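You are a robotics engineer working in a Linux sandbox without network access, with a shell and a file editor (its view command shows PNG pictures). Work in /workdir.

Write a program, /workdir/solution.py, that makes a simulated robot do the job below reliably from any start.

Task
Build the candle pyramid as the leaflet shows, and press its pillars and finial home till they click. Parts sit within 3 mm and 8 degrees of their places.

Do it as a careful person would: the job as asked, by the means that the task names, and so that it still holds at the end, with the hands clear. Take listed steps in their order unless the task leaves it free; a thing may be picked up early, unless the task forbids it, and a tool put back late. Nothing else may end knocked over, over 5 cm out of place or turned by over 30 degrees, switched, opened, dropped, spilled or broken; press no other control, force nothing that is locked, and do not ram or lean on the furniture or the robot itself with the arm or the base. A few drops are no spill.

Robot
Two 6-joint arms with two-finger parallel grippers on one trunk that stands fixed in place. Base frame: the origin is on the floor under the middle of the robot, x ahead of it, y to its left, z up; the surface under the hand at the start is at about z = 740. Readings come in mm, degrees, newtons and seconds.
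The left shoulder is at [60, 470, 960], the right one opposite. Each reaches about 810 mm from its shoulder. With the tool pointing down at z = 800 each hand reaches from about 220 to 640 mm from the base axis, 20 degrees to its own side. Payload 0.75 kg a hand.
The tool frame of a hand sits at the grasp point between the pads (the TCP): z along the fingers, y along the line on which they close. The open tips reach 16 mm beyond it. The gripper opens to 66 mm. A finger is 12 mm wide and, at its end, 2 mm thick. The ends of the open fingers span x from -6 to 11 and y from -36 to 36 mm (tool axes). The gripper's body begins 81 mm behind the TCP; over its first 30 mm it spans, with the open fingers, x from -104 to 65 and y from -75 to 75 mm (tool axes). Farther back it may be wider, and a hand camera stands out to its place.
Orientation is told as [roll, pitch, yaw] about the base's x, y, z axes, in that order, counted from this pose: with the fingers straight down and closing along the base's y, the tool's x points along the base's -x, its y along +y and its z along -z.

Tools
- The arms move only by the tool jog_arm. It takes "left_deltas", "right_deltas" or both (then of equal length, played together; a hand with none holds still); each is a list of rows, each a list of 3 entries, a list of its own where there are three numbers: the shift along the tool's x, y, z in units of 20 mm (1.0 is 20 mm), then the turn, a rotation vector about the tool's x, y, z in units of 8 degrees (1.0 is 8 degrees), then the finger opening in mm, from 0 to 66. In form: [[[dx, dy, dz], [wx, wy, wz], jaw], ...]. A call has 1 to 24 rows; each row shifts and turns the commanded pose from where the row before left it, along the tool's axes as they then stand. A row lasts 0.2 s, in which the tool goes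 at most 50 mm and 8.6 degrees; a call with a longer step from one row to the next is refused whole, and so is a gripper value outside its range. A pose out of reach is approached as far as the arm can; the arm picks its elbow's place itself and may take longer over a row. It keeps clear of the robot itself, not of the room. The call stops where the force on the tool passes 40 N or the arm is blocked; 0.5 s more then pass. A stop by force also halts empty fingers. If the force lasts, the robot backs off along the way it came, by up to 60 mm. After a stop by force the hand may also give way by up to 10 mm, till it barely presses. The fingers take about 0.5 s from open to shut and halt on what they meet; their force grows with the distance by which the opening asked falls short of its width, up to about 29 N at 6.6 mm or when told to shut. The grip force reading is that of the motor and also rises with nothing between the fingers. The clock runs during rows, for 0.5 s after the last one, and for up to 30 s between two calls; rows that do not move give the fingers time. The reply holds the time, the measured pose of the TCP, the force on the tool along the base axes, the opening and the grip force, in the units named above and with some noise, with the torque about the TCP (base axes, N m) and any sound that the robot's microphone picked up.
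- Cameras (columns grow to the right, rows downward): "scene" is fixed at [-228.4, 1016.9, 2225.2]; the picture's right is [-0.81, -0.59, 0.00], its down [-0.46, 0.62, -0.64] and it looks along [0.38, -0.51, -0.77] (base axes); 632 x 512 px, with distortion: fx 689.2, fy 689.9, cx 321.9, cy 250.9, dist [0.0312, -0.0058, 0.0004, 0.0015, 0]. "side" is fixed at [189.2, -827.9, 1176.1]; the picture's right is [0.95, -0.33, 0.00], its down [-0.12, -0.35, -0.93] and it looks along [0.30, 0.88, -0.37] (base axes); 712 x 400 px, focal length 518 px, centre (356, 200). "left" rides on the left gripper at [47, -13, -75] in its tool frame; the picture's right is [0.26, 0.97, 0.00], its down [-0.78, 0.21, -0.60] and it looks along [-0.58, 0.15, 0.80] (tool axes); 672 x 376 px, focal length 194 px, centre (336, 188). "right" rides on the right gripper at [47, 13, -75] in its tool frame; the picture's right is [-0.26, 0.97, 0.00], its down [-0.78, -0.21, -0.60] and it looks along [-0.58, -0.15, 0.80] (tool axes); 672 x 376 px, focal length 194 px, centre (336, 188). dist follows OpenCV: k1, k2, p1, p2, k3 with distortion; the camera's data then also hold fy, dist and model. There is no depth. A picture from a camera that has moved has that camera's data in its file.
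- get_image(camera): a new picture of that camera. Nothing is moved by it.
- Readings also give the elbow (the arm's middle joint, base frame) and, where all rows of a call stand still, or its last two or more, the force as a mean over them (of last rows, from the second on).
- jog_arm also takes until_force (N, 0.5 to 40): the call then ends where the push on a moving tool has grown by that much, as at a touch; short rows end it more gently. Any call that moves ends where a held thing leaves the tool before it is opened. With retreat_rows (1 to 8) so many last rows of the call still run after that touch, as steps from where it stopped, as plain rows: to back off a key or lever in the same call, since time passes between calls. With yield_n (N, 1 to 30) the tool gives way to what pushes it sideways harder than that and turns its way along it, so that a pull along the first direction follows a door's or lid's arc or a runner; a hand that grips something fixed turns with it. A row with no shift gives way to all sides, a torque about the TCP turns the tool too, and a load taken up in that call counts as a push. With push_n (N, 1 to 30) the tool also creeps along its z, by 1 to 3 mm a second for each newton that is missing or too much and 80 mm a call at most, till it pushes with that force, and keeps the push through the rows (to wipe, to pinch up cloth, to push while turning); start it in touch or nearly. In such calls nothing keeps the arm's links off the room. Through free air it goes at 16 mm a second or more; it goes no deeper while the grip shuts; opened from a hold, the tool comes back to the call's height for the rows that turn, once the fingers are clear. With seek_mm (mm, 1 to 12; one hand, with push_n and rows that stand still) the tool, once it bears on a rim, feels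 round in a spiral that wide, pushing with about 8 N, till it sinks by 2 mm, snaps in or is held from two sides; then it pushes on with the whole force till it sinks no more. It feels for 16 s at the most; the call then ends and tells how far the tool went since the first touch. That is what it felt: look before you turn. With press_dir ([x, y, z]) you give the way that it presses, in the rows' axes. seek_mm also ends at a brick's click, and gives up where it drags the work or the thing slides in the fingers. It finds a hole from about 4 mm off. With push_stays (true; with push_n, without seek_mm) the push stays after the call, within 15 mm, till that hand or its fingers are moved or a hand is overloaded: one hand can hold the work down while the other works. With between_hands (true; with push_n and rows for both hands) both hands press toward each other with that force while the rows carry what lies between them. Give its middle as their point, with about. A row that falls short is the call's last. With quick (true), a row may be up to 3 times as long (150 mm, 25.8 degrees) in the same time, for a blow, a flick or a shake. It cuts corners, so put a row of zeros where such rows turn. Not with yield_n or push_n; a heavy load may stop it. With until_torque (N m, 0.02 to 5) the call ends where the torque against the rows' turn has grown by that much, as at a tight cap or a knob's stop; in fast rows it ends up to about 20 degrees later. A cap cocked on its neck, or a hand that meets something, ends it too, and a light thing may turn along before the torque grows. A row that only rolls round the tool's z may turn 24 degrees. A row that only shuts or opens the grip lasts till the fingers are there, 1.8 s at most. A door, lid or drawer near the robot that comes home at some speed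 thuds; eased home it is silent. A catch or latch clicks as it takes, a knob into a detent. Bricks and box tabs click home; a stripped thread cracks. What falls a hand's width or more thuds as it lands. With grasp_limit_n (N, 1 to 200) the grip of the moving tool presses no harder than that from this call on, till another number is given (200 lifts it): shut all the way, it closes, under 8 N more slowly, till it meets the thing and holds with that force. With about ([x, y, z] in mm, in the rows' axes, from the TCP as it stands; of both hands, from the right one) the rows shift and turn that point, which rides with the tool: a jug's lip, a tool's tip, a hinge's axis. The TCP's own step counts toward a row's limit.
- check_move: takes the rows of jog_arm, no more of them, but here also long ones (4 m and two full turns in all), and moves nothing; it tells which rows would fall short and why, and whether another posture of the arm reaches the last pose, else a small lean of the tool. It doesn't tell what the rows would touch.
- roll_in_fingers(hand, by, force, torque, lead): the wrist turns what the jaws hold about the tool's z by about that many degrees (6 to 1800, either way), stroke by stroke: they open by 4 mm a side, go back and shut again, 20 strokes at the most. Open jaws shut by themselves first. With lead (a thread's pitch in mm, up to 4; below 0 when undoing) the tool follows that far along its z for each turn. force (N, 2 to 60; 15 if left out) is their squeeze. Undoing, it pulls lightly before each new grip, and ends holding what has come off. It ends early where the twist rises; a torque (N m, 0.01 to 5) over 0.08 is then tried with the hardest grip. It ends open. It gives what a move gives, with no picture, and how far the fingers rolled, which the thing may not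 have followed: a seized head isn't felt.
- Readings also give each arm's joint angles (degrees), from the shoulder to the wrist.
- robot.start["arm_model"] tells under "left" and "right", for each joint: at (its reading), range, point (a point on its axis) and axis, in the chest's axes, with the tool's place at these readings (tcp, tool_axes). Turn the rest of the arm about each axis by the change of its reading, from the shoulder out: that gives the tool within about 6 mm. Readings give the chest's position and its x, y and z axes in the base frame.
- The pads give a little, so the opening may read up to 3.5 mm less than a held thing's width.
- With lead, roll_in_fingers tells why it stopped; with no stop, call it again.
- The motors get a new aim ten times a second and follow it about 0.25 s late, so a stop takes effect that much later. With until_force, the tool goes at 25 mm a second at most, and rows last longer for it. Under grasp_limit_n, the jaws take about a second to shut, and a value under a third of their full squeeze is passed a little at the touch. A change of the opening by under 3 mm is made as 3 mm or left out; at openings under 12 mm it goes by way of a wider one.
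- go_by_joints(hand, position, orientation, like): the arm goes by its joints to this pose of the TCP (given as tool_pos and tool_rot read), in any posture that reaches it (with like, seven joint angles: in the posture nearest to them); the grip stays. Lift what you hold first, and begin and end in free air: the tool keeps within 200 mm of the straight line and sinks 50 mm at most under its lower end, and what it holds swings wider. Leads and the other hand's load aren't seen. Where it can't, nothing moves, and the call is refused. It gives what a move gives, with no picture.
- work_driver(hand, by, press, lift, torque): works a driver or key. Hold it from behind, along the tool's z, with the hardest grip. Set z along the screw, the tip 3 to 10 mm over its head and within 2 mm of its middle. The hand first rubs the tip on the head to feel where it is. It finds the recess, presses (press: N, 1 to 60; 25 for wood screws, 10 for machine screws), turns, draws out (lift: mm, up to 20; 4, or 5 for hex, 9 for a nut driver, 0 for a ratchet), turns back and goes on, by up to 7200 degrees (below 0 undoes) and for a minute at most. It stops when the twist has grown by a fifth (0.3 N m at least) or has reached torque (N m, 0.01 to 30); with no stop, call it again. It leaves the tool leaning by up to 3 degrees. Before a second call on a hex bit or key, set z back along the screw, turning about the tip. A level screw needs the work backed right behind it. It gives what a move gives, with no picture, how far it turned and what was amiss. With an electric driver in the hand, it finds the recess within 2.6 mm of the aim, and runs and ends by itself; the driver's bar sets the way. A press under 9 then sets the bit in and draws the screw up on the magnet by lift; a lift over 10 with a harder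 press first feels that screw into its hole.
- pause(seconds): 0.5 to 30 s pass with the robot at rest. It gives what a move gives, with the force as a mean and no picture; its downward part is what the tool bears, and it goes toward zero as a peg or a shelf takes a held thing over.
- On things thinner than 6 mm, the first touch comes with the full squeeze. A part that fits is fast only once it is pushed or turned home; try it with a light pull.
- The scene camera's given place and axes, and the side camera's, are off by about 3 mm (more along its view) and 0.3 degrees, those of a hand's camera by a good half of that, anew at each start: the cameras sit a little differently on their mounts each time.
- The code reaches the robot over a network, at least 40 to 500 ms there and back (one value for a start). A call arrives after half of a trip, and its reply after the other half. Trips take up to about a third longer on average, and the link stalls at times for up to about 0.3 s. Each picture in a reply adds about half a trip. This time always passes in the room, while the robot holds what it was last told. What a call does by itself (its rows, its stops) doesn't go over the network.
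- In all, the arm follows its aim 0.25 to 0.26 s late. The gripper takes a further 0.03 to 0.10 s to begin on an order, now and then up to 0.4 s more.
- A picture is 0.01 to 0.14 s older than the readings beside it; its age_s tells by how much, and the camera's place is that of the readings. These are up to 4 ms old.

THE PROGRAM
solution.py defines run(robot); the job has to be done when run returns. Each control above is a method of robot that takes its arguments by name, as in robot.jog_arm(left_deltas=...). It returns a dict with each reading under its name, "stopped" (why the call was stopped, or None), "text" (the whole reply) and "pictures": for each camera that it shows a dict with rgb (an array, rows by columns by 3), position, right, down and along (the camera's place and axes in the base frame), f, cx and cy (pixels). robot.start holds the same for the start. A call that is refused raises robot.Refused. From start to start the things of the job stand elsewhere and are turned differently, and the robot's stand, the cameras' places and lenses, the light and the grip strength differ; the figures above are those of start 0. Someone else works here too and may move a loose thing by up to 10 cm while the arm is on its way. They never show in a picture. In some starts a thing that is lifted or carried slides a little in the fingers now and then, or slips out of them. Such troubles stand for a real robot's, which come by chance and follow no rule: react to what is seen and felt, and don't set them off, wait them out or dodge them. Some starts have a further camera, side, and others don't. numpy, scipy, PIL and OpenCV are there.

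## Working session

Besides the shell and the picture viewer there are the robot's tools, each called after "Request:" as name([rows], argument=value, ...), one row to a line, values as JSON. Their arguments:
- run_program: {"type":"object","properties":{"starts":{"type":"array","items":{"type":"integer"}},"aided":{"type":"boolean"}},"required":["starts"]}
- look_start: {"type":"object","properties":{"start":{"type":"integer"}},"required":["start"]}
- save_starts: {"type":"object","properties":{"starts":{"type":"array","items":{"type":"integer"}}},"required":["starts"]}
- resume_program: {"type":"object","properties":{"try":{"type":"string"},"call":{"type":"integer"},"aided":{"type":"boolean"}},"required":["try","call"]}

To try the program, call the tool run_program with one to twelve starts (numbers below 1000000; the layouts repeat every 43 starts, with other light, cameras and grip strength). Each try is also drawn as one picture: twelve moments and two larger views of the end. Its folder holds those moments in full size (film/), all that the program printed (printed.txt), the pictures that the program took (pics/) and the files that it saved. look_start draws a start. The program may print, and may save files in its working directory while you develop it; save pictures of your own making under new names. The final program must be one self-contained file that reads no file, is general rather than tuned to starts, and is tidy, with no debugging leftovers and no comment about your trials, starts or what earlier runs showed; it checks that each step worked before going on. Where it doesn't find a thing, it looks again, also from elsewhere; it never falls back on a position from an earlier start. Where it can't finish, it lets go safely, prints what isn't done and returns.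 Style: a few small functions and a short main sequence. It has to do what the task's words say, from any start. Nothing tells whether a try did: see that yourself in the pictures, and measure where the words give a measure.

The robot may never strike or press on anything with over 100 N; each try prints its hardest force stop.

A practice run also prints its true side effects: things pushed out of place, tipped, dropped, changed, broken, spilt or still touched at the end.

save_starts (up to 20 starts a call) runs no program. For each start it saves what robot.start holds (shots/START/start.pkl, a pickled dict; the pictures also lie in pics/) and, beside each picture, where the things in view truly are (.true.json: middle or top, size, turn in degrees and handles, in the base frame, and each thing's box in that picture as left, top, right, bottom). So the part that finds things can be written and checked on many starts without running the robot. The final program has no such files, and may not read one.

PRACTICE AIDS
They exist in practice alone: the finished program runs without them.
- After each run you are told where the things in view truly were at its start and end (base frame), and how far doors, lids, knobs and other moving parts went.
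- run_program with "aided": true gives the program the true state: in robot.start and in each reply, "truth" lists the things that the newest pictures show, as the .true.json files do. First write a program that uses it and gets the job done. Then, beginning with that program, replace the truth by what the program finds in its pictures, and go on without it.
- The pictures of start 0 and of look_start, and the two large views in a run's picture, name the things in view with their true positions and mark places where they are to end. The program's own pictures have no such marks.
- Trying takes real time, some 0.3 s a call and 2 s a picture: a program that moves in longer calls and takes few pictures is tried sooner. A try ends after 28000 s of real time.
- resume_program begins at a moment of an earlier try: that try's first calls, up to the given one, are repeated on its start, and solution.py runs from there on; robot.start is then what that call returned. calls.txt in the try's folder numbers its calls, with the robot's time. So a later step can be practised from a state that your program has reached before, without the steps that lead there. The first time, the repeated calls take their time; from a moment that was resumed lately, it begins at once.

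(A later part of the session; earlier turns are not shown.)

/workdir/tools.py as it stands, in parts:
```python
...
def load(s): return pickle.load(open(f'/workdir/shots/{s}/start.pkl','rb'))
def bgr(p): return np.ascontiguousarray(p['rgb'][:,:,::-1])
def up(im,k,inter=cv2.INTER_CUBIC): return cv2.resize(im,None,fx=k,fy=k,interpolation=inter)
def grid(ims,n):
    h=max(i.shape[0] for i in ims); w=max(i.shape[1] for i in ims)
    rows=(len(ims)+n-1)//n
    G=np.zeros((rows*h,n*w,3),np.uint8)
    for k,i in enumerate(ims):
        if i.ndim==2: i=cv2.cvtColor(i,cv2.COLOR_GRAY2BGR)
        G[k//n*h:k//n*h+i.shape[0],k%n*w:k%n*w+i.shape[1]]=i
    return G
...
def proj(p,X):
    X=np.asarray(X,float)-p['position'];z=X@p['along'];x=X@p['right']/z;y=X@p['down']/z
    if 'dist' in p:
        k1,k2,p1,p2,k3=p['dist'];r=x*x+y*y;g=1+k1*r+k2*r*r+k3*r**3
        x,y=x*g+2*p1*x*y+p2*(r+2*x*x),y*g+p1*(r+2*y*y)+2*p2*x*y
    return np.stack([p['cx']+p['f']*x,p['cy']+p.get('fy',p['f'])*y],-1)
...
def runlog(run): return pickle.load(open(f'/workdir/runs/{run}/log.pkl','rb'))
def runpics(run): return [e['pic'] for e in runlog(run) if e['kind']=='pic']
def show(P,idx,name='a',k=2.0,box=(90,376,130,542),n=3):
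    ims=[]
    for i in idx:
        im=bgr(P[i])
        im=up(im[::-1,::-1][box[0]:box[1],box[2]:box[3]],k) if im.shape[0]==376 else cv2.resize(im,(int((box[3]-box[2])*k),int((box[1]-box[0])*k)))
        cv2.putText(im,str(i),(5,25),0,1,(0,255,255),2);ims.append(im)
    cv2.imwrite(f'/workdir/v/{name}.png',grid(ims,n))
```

View /workdir/v/a.png

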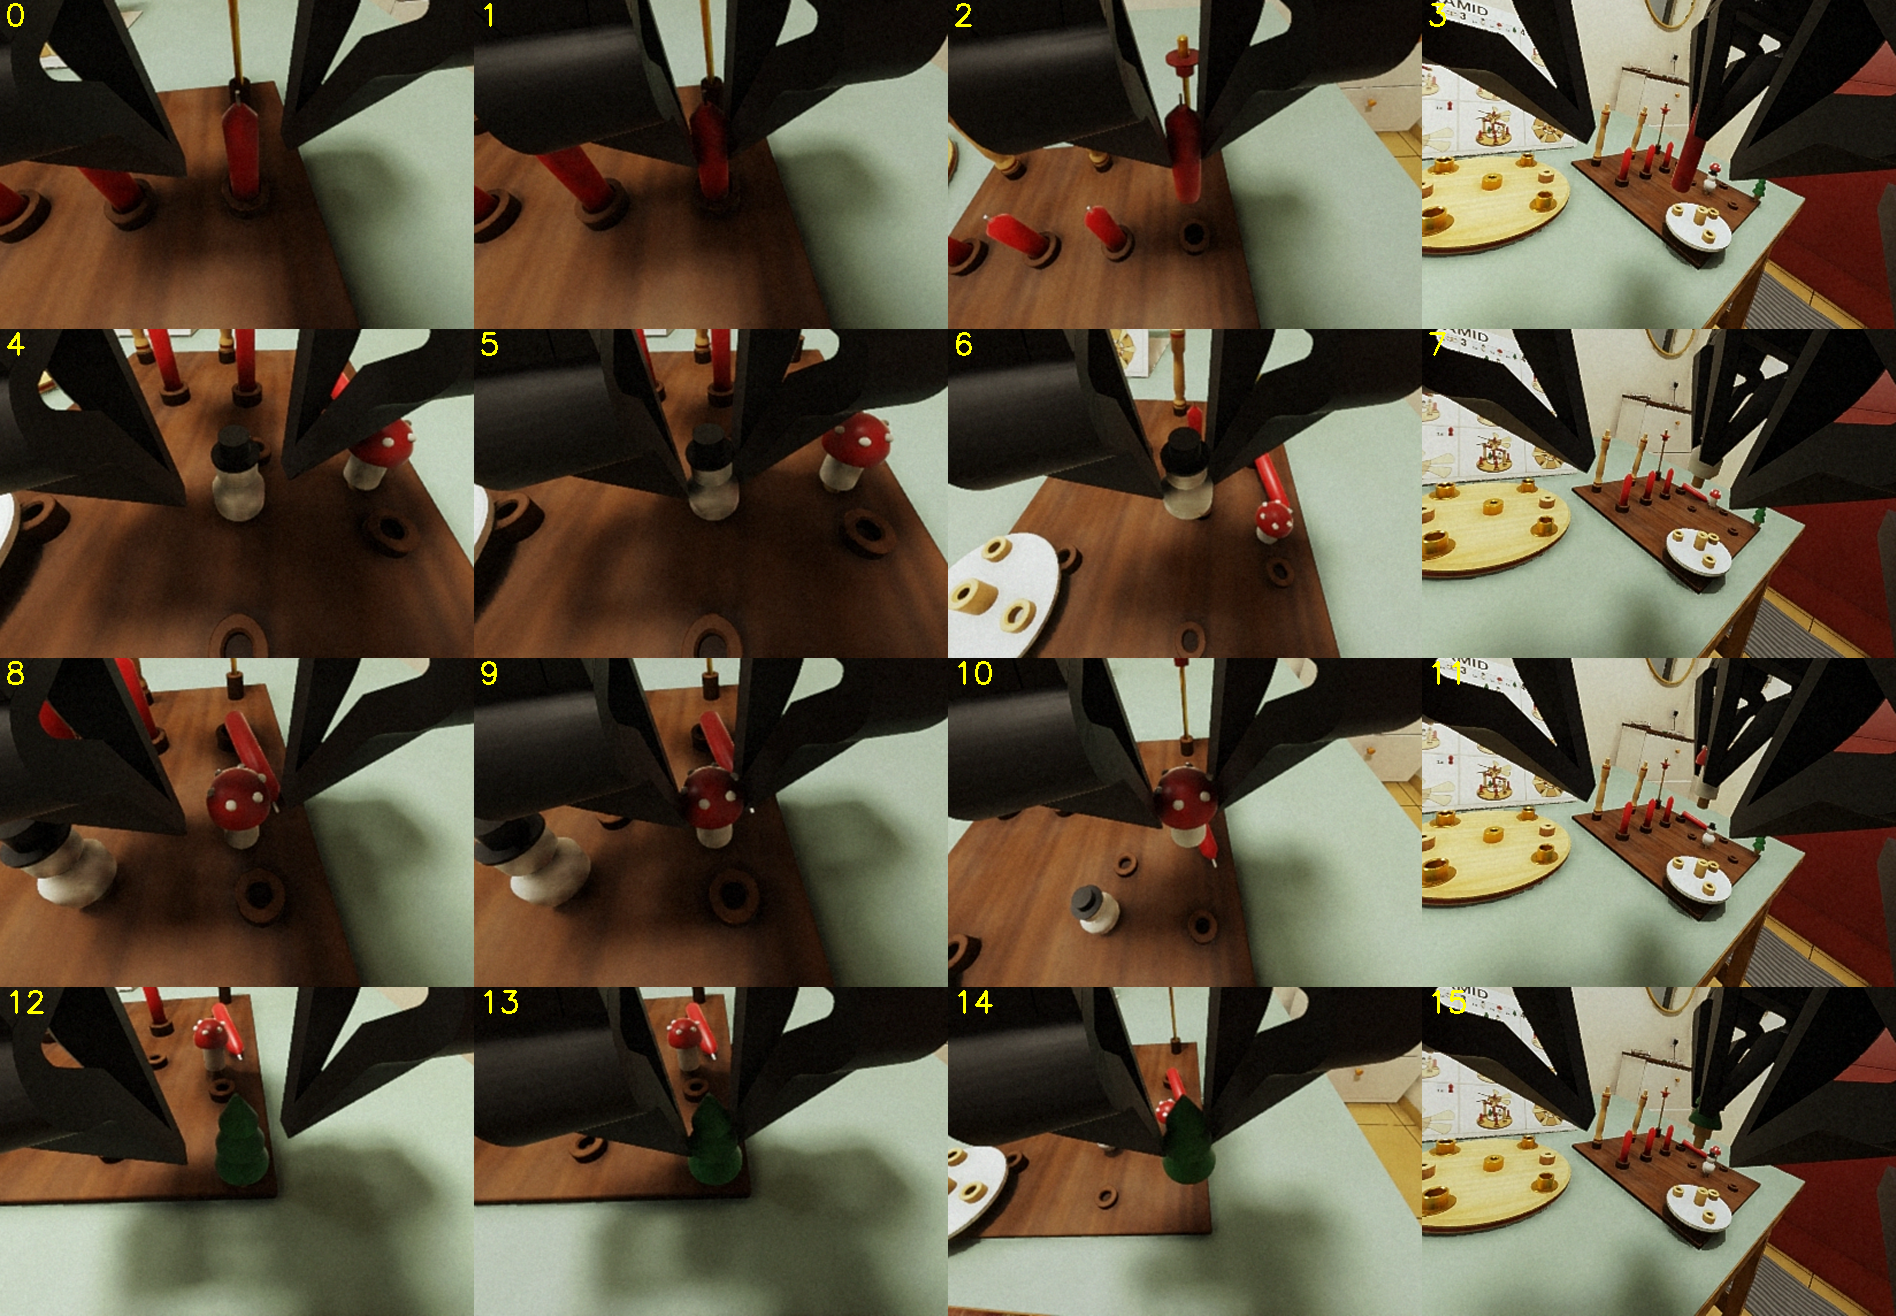

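View /workdir/v/b.png

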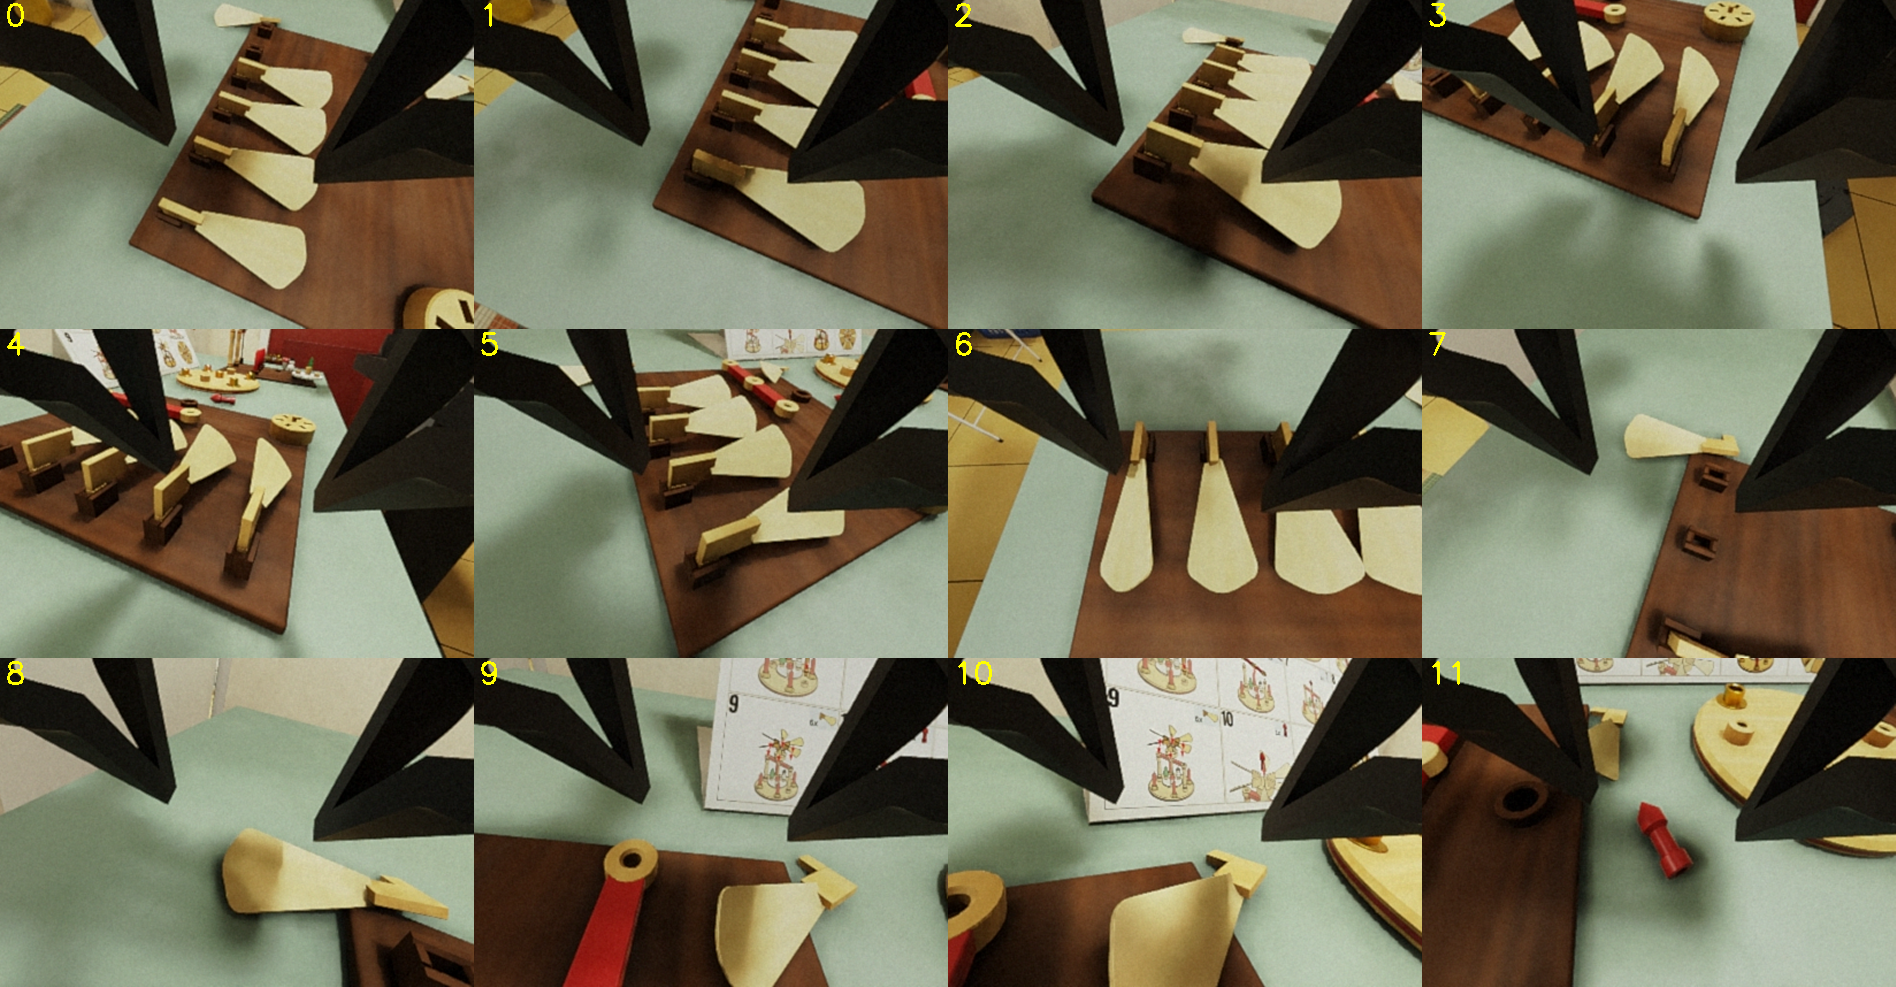

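```bash
cd /workdir; python -c "
from tools import *
ims=[]
for s in range(0,30):
    p=load(s)['pictures']['right'];im=bgr(p)[::-1,::-1][70:376,170:552].copy();cv2.putText(im,str(s),(5,25),0,1,(0,255,255),2);ims.append(im)
cv2.imwrite('v/a.png',grid(ims,5))
"
```

```text
(no output)
```

View /workdir/v/a.png

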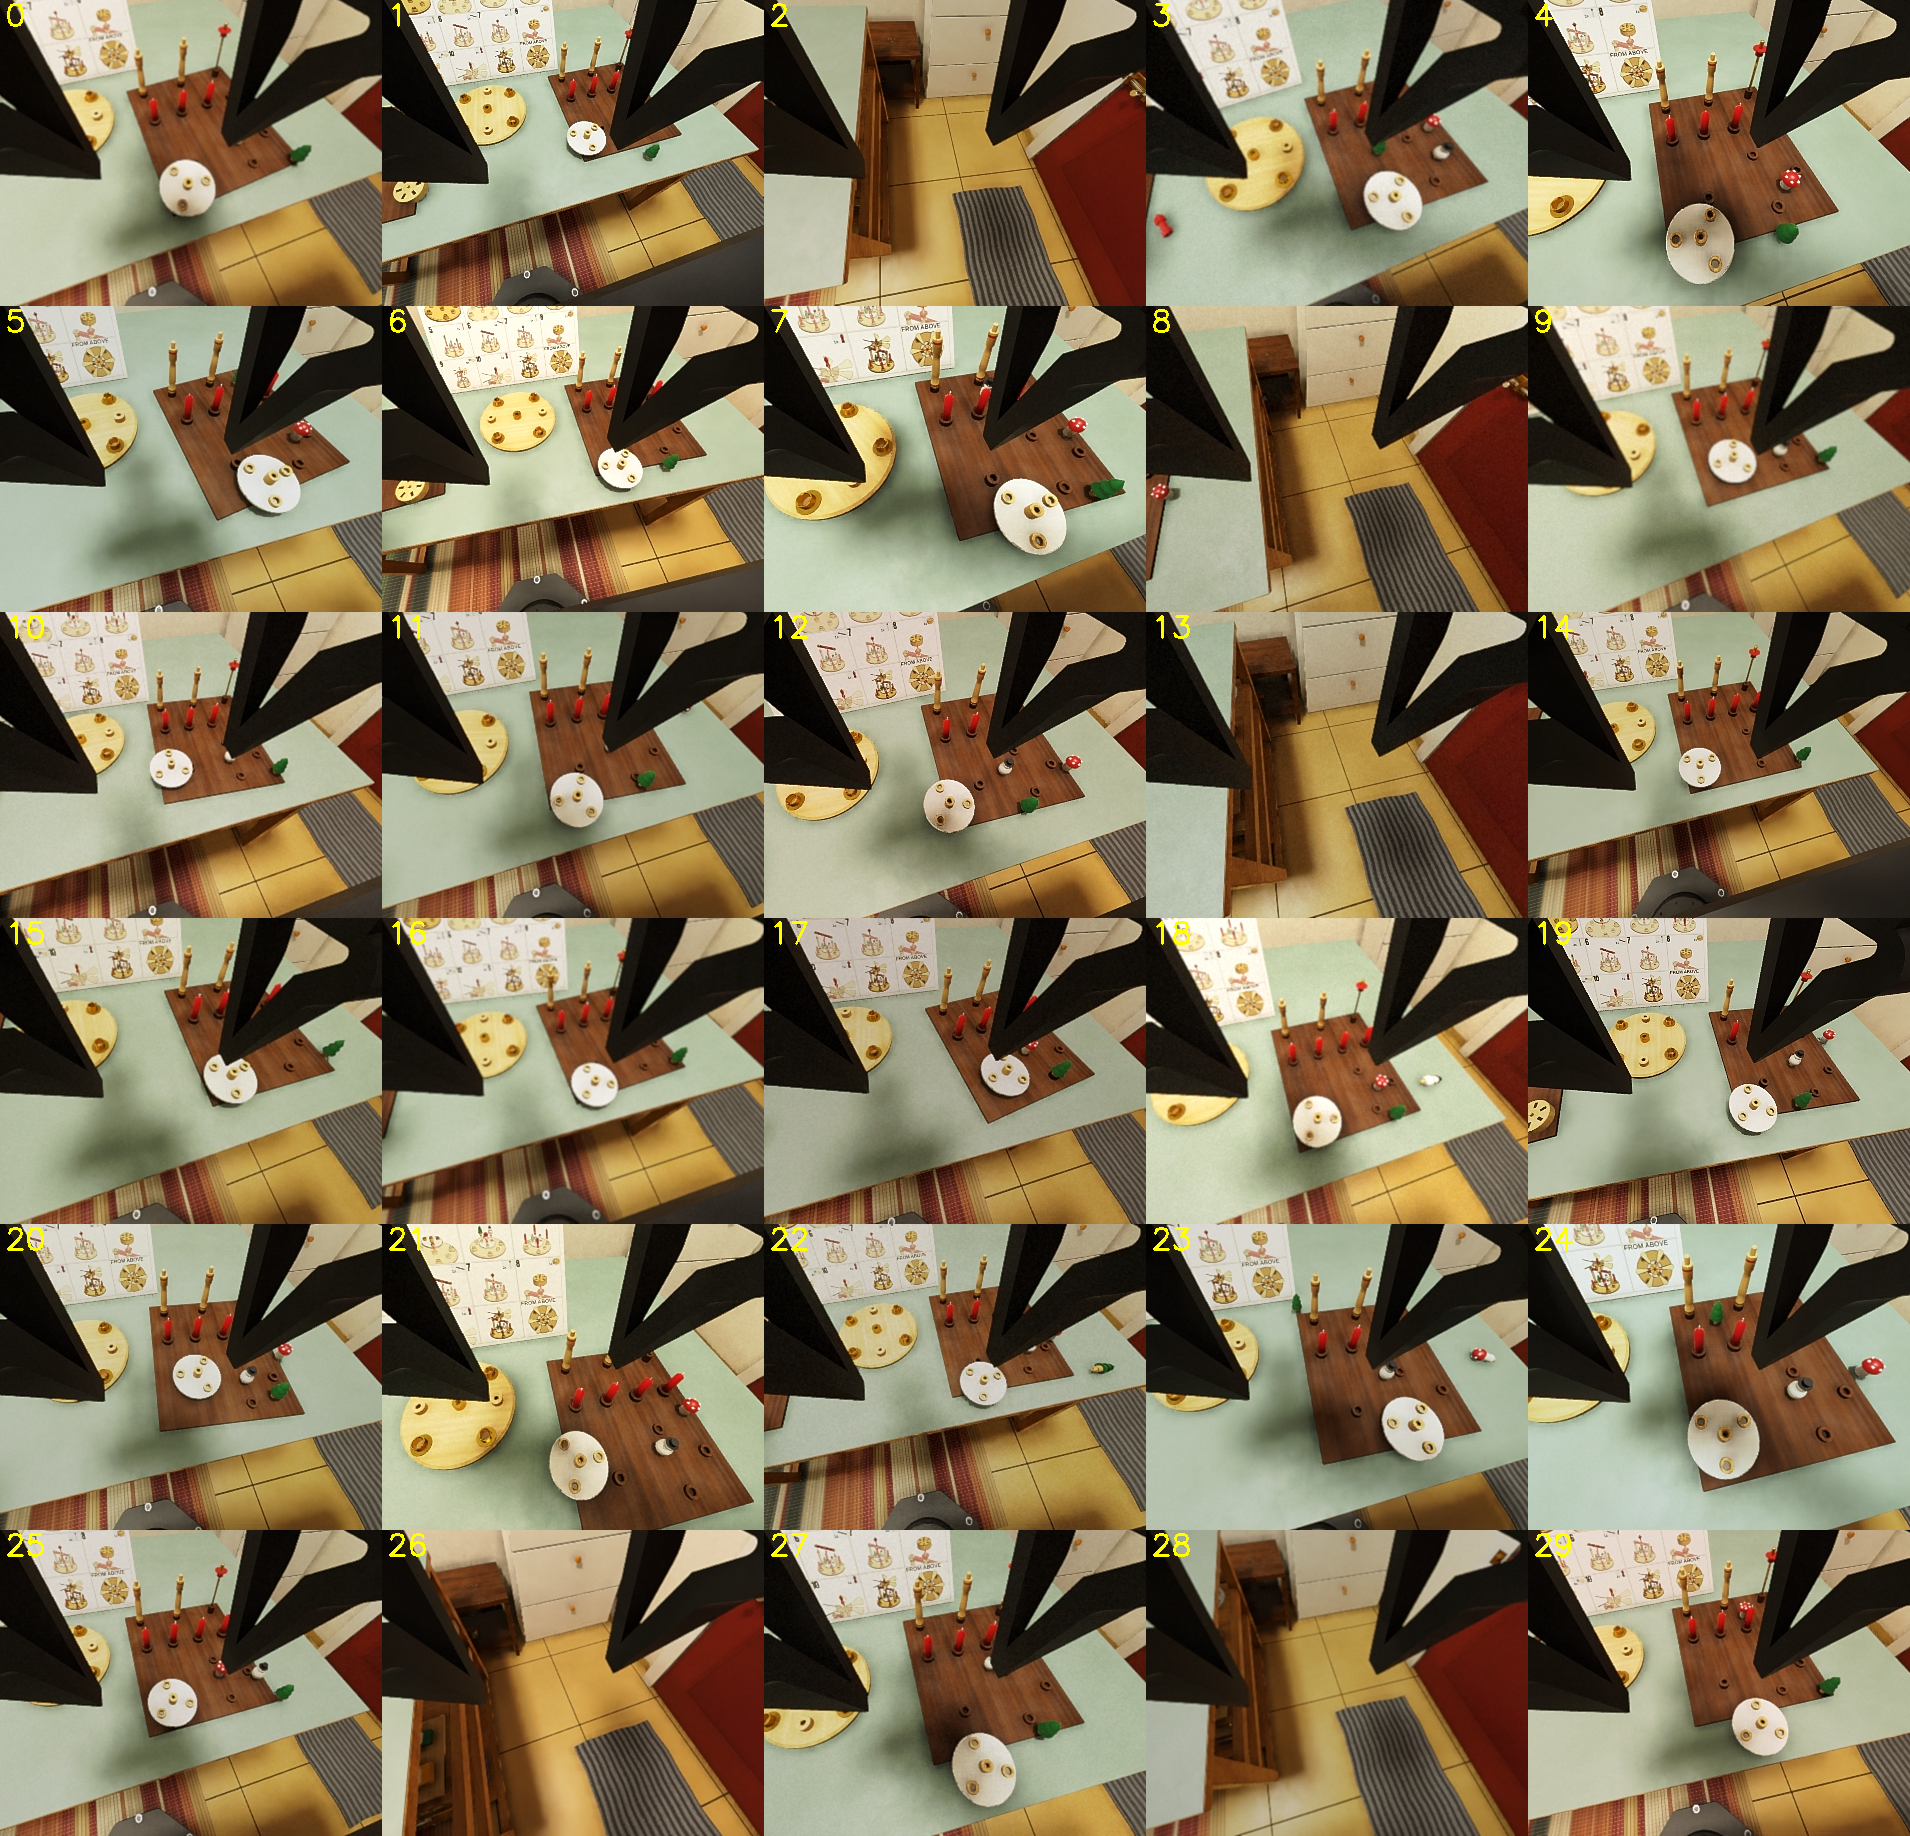

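```bash
cd /workdir; cat >> tools.py <<'E'
def face(p,c,w,h,res,gamma=1.0):
    """view re-projected with a virtual camera aimed at c, world z up; scale is mm at c"""
    c=np.array(c,float);v=c-p['position'];v/=np.linalg.norm(v);r=np.cross(v,[0,0,1]);r/=np.linalg.norm(r);u=np.cross(r,v)
    a,b=np.meshgrid(np.arange(-w/2,w/2,res),np.arange(h/2,-h/2,-res))
    uv=proj(p,c+a[...,None]*r+b[...,None]*u).astype('f4')
    im=cv2.remap(bgr(p),uv[...,0],uv[...,1],cv2.INTER_CUBIC)
    return (255*(im/255.)**gamma).astype('u1')
E
python -c "
from tools import *
ims=[]
def add(run,i,c,w=90,h=90,g=0.7):
    P=runpics(run);im=face(P[i],c,w,h,w/380,g);cv2.putText(im,run[-3:]+' %d'%i,(5,20),0,.6,(255,0,0),2);ims.append(im)
for run in ['006_start43','006_start86']:
    add(run,17,(429,-274,772));add(run,17,(455,-331,770));add(run,15,(365,-357,776));add(run,17,(372,-150,770),110,110);add(run,15,(372,-150,770),110,110)
for i,c in ((3,0),(7,0),(11,0),(15,0)):
    L=[e for e in runlog('007_start215') if e['kind']=='pic'];add('007_start215',i,np.array(L[i]['r']['right_tool_pos'])-[0,0,12],100,100,.5)
add('006_start43',19,(372,-150,770),110,110)
add('006_start43',9,(616,-130,820),160,160);add('006_start43',9,(621,-319,820),160,160);add('006_start43',11,(616,-225,865),70,70);add('006_start43',11,(621,-319,865),70,70);add('006_start43',13,(538,-322,785),90,90)
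cv2.imwrite('v/a.png',grid(ims,5))
"
```

```text
(no output)
```

View /workdir/v/a.png

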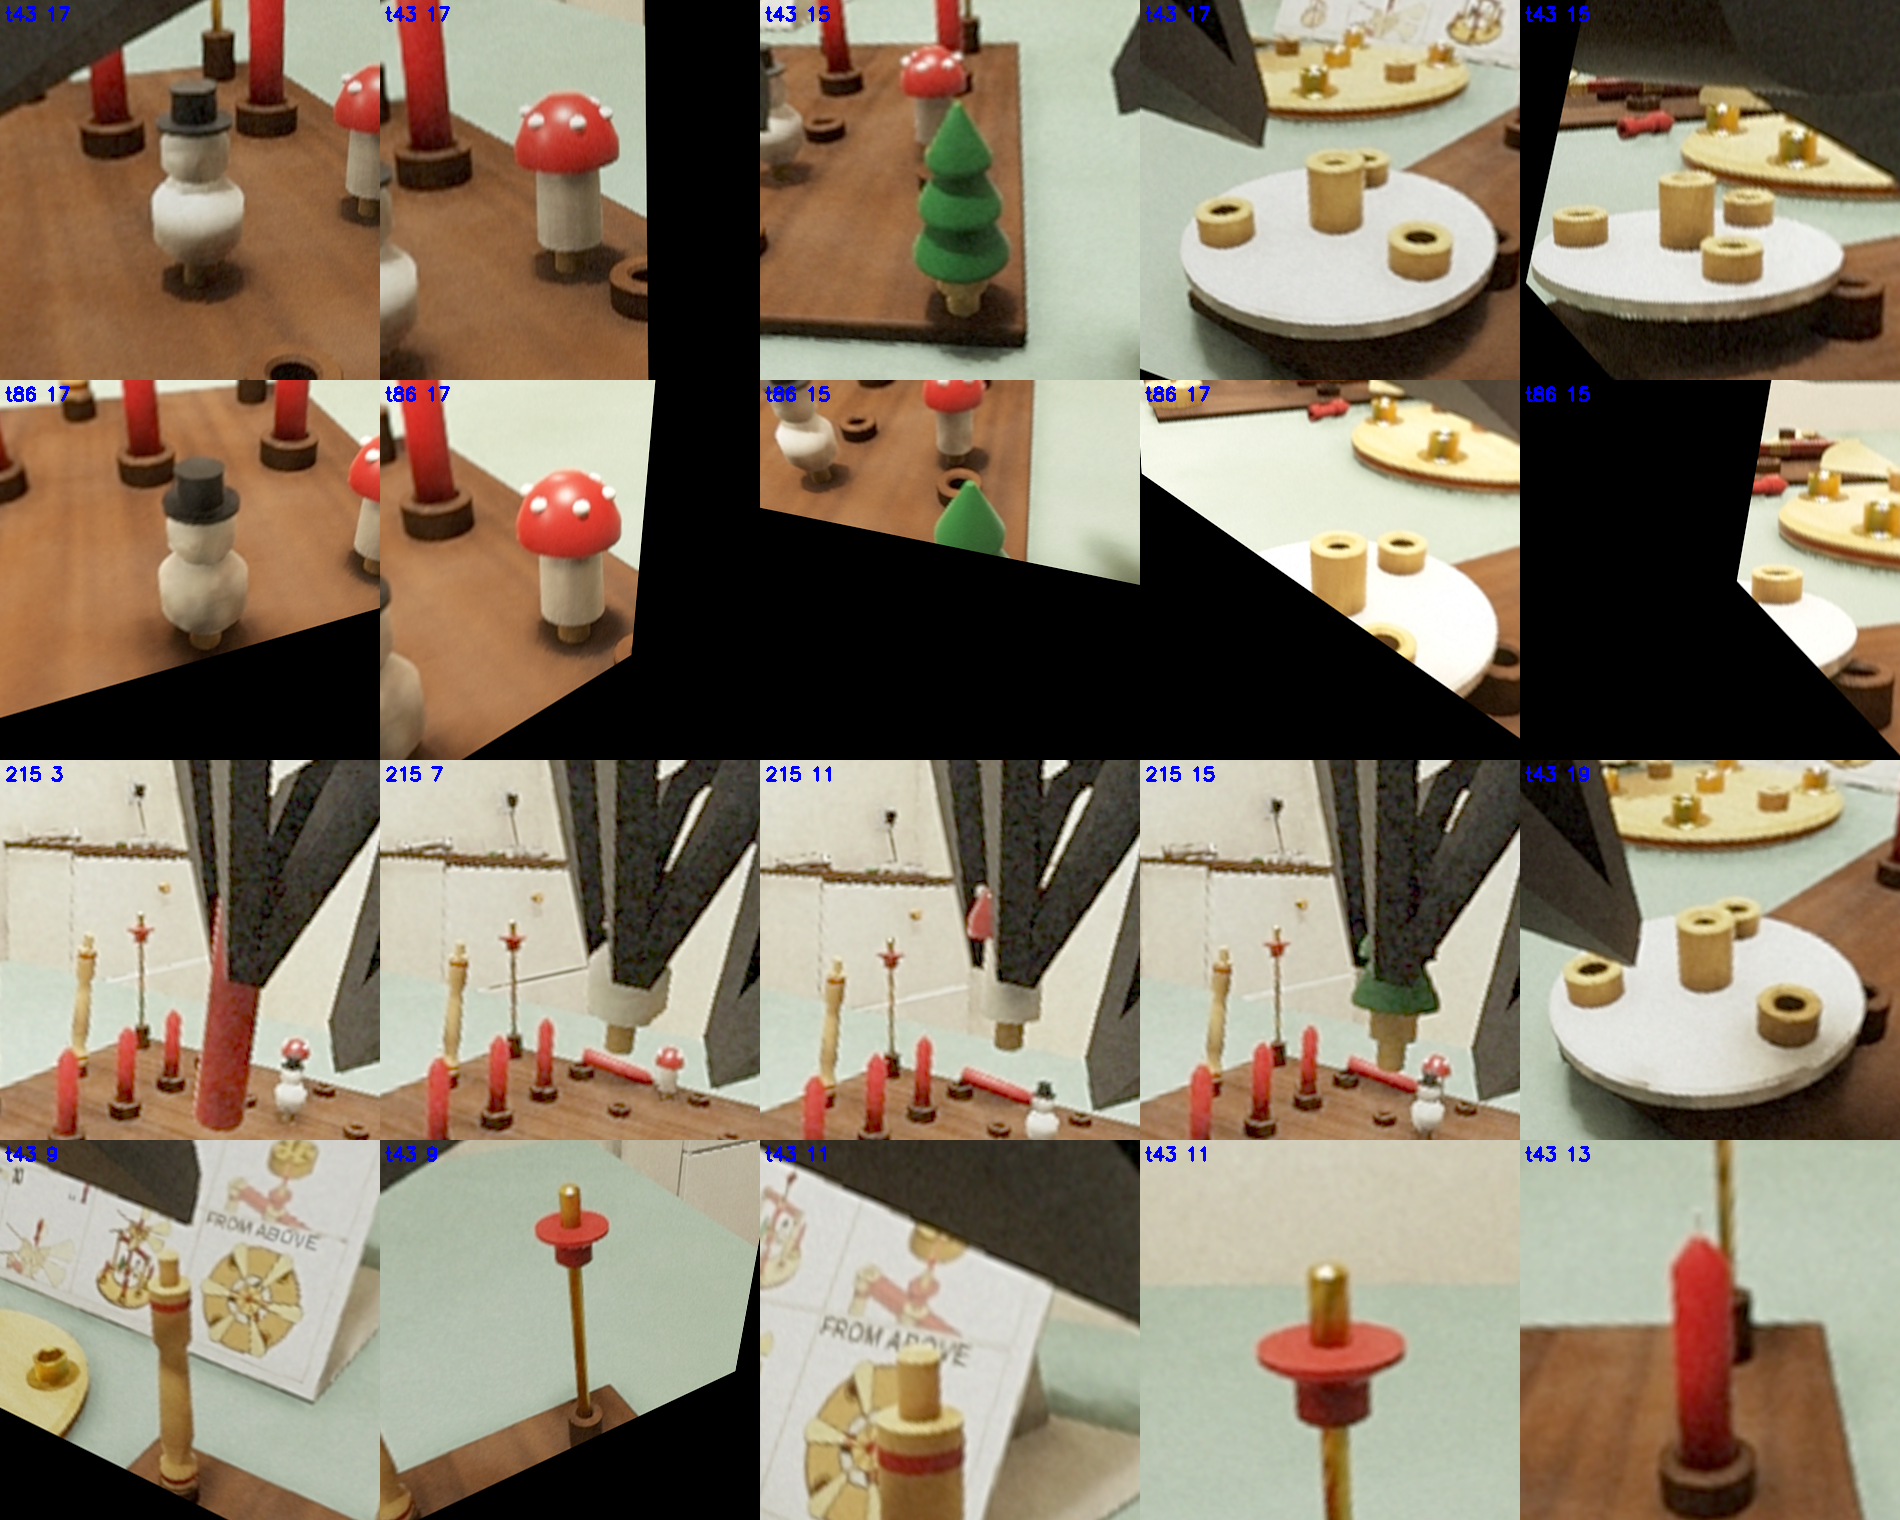

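```bash
cd /workdir
python -c "
from tools import *
ims=[]
def add(run,i,c,w=90,h=90,g=0.8):
    P=runpics(run);im=face(P[i],c,w,h,w/380,g);cv2.putText(im,run[-3:]+' %d'%i,(5,20),0,.6,(255,0,0),2);ims.append(im)
for i in (0,1,3,4,5):
    P=runpics('007_start86');im=up(bgr(P[i])[::-1,::-1][136:376,210:450],380/240);ims.append(im)
add('006_start43',18,(573,42,760),120,120);add('006_start43',20,(573,42,760),120,120);add('006_start43',22,(560,240,760),90,90);add('006_start43',24,(500,320,760),90,90);add('007_start43',9,(637,316,760),70,70)
add('007_start43',3,(385,286,762),80,80);add('007_start43',4,(385,286,762),80,80);add('007_start43',4,(444,465,765),70,70);add('007_start43',2,(396,455,765),70,70);add('007_start43',7,(588,468,755),50,50)
add('007_start43',11,(500,170,748),70,70);add('006_start43',30,(500,170,748),70,70);add('006_start43',28,(500,170,748),70,70)
P=runpics('007_start129')
for i in (5,7):ims.append(up(bgr(P[i])[::-1,::-1][100:376,200:476],380/276))
cv2.imwrite('v/a.png',grid(ims,5))
show(P,range(8,14),'b',k=1.5,box=(60,376,130,542),n=3)
"
```

```text
(no output)
```

View /workdir/v/a.png

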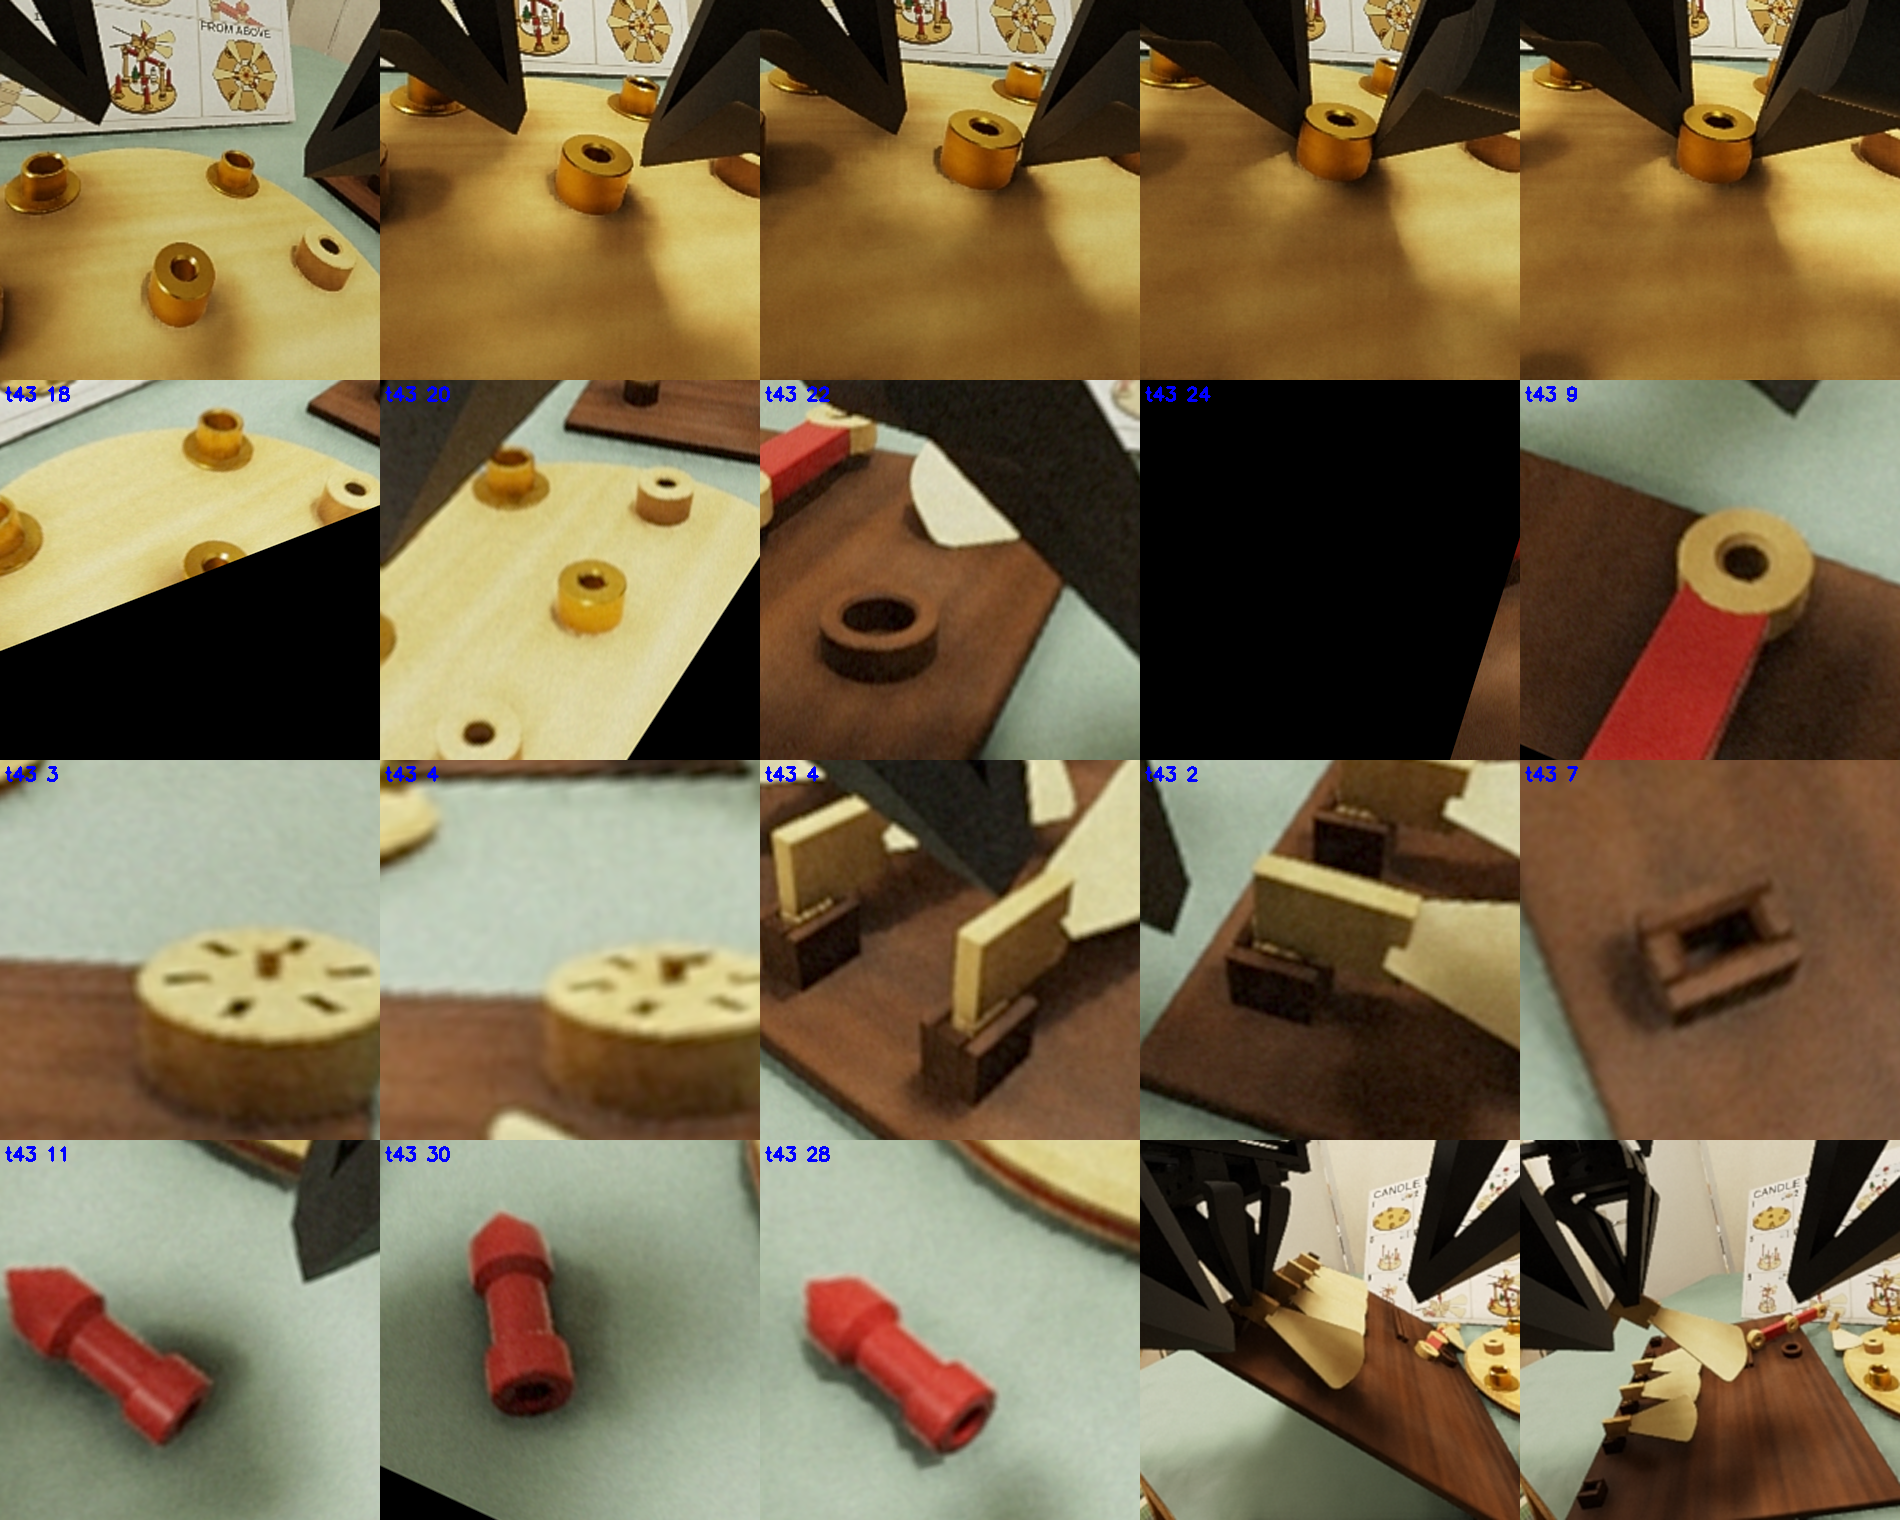

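View /workdir/v/b.png

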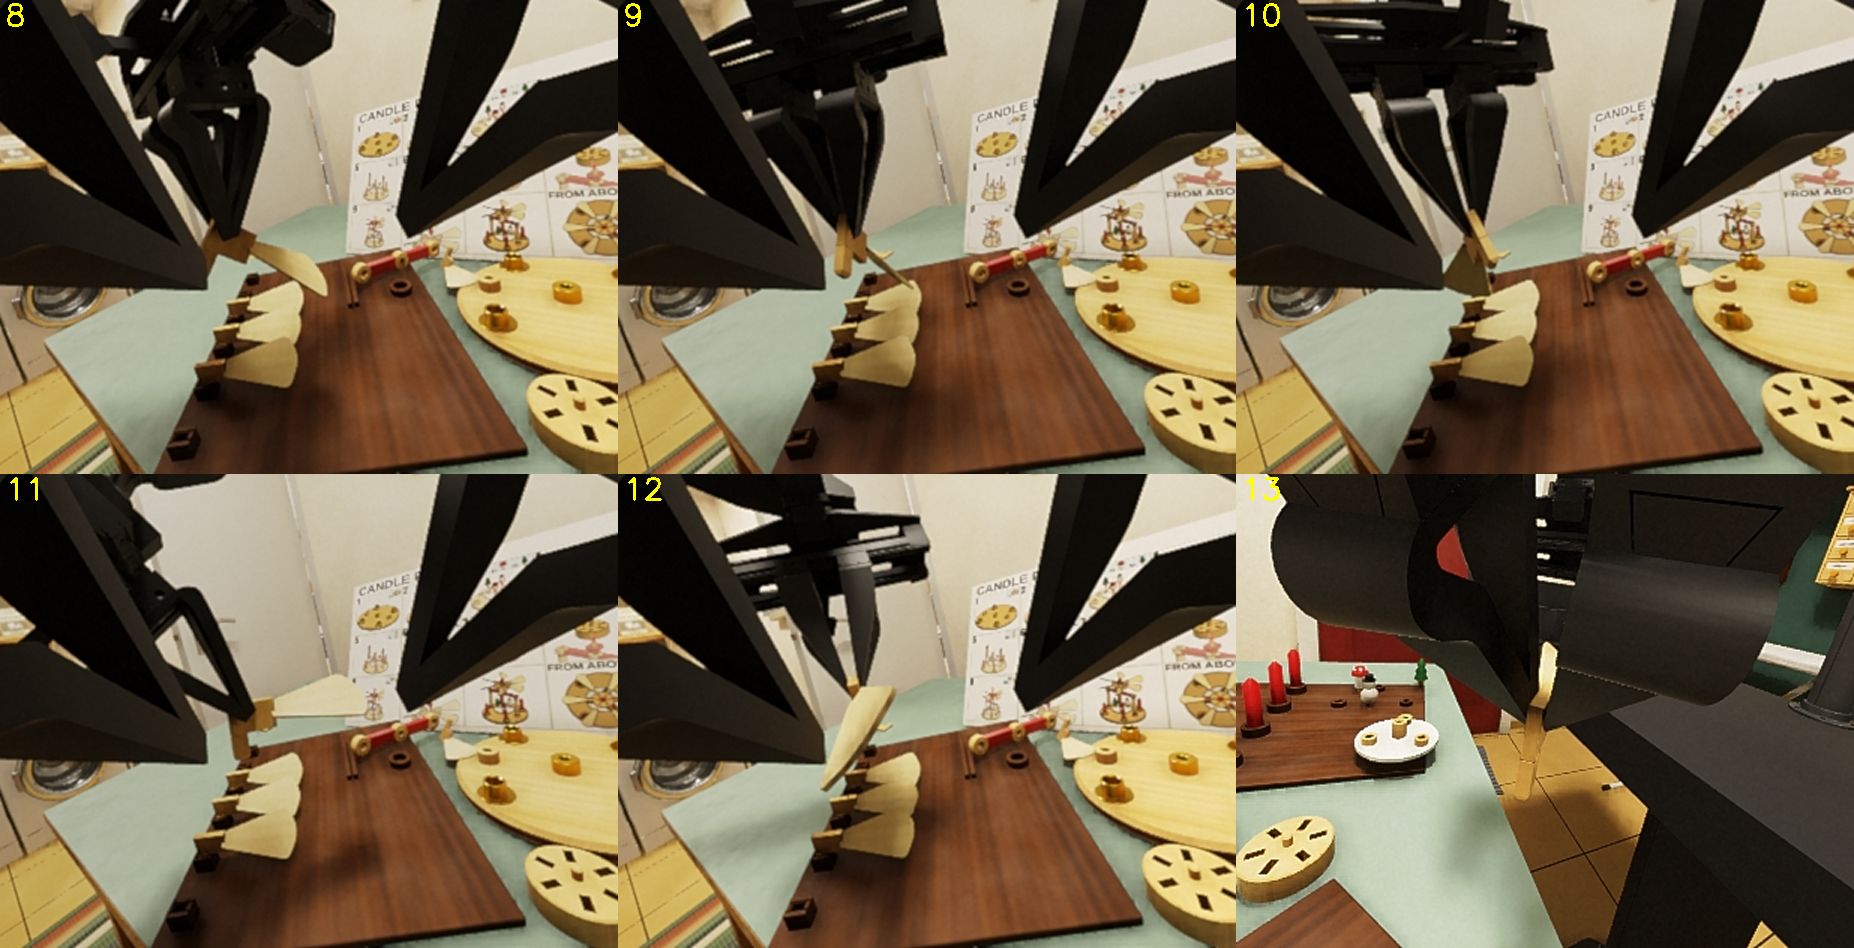

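```bash
cd /workdir; python -c "
from tools import *
P=runpics('008_start0')
ims=[]
for i in (0,4,8,10):
    im=(255*(bgr(P[i])/255.)**0.5).astype('u1')[::-1,::-1][:280];im=up(im,1.42);ims.append(im)
for i in (1,5,9,11):
    im=(255*(bgr(P[i])/255.)**0.5).astype('u1')[::-1,::-1][:280];im=up(im,1.42);ims.append(im)
cv2.imwrite('v/a.png',grid([ims[k] for k in (0,4,1,5,2,6,3,7)],2))
for e in [e for e in runlog('008_start0') if e['kind']=='pic'][:12]: print(e['cam'],e['r'][e['cam']+'_width'])
"
```

```text
left 66.1
right 66.1
left 50.2
right 50.2
left 35.0
right 35.0
left 22.0
right 22.0
left 9.9
right 9.9
left 0.0
right 0.0
```

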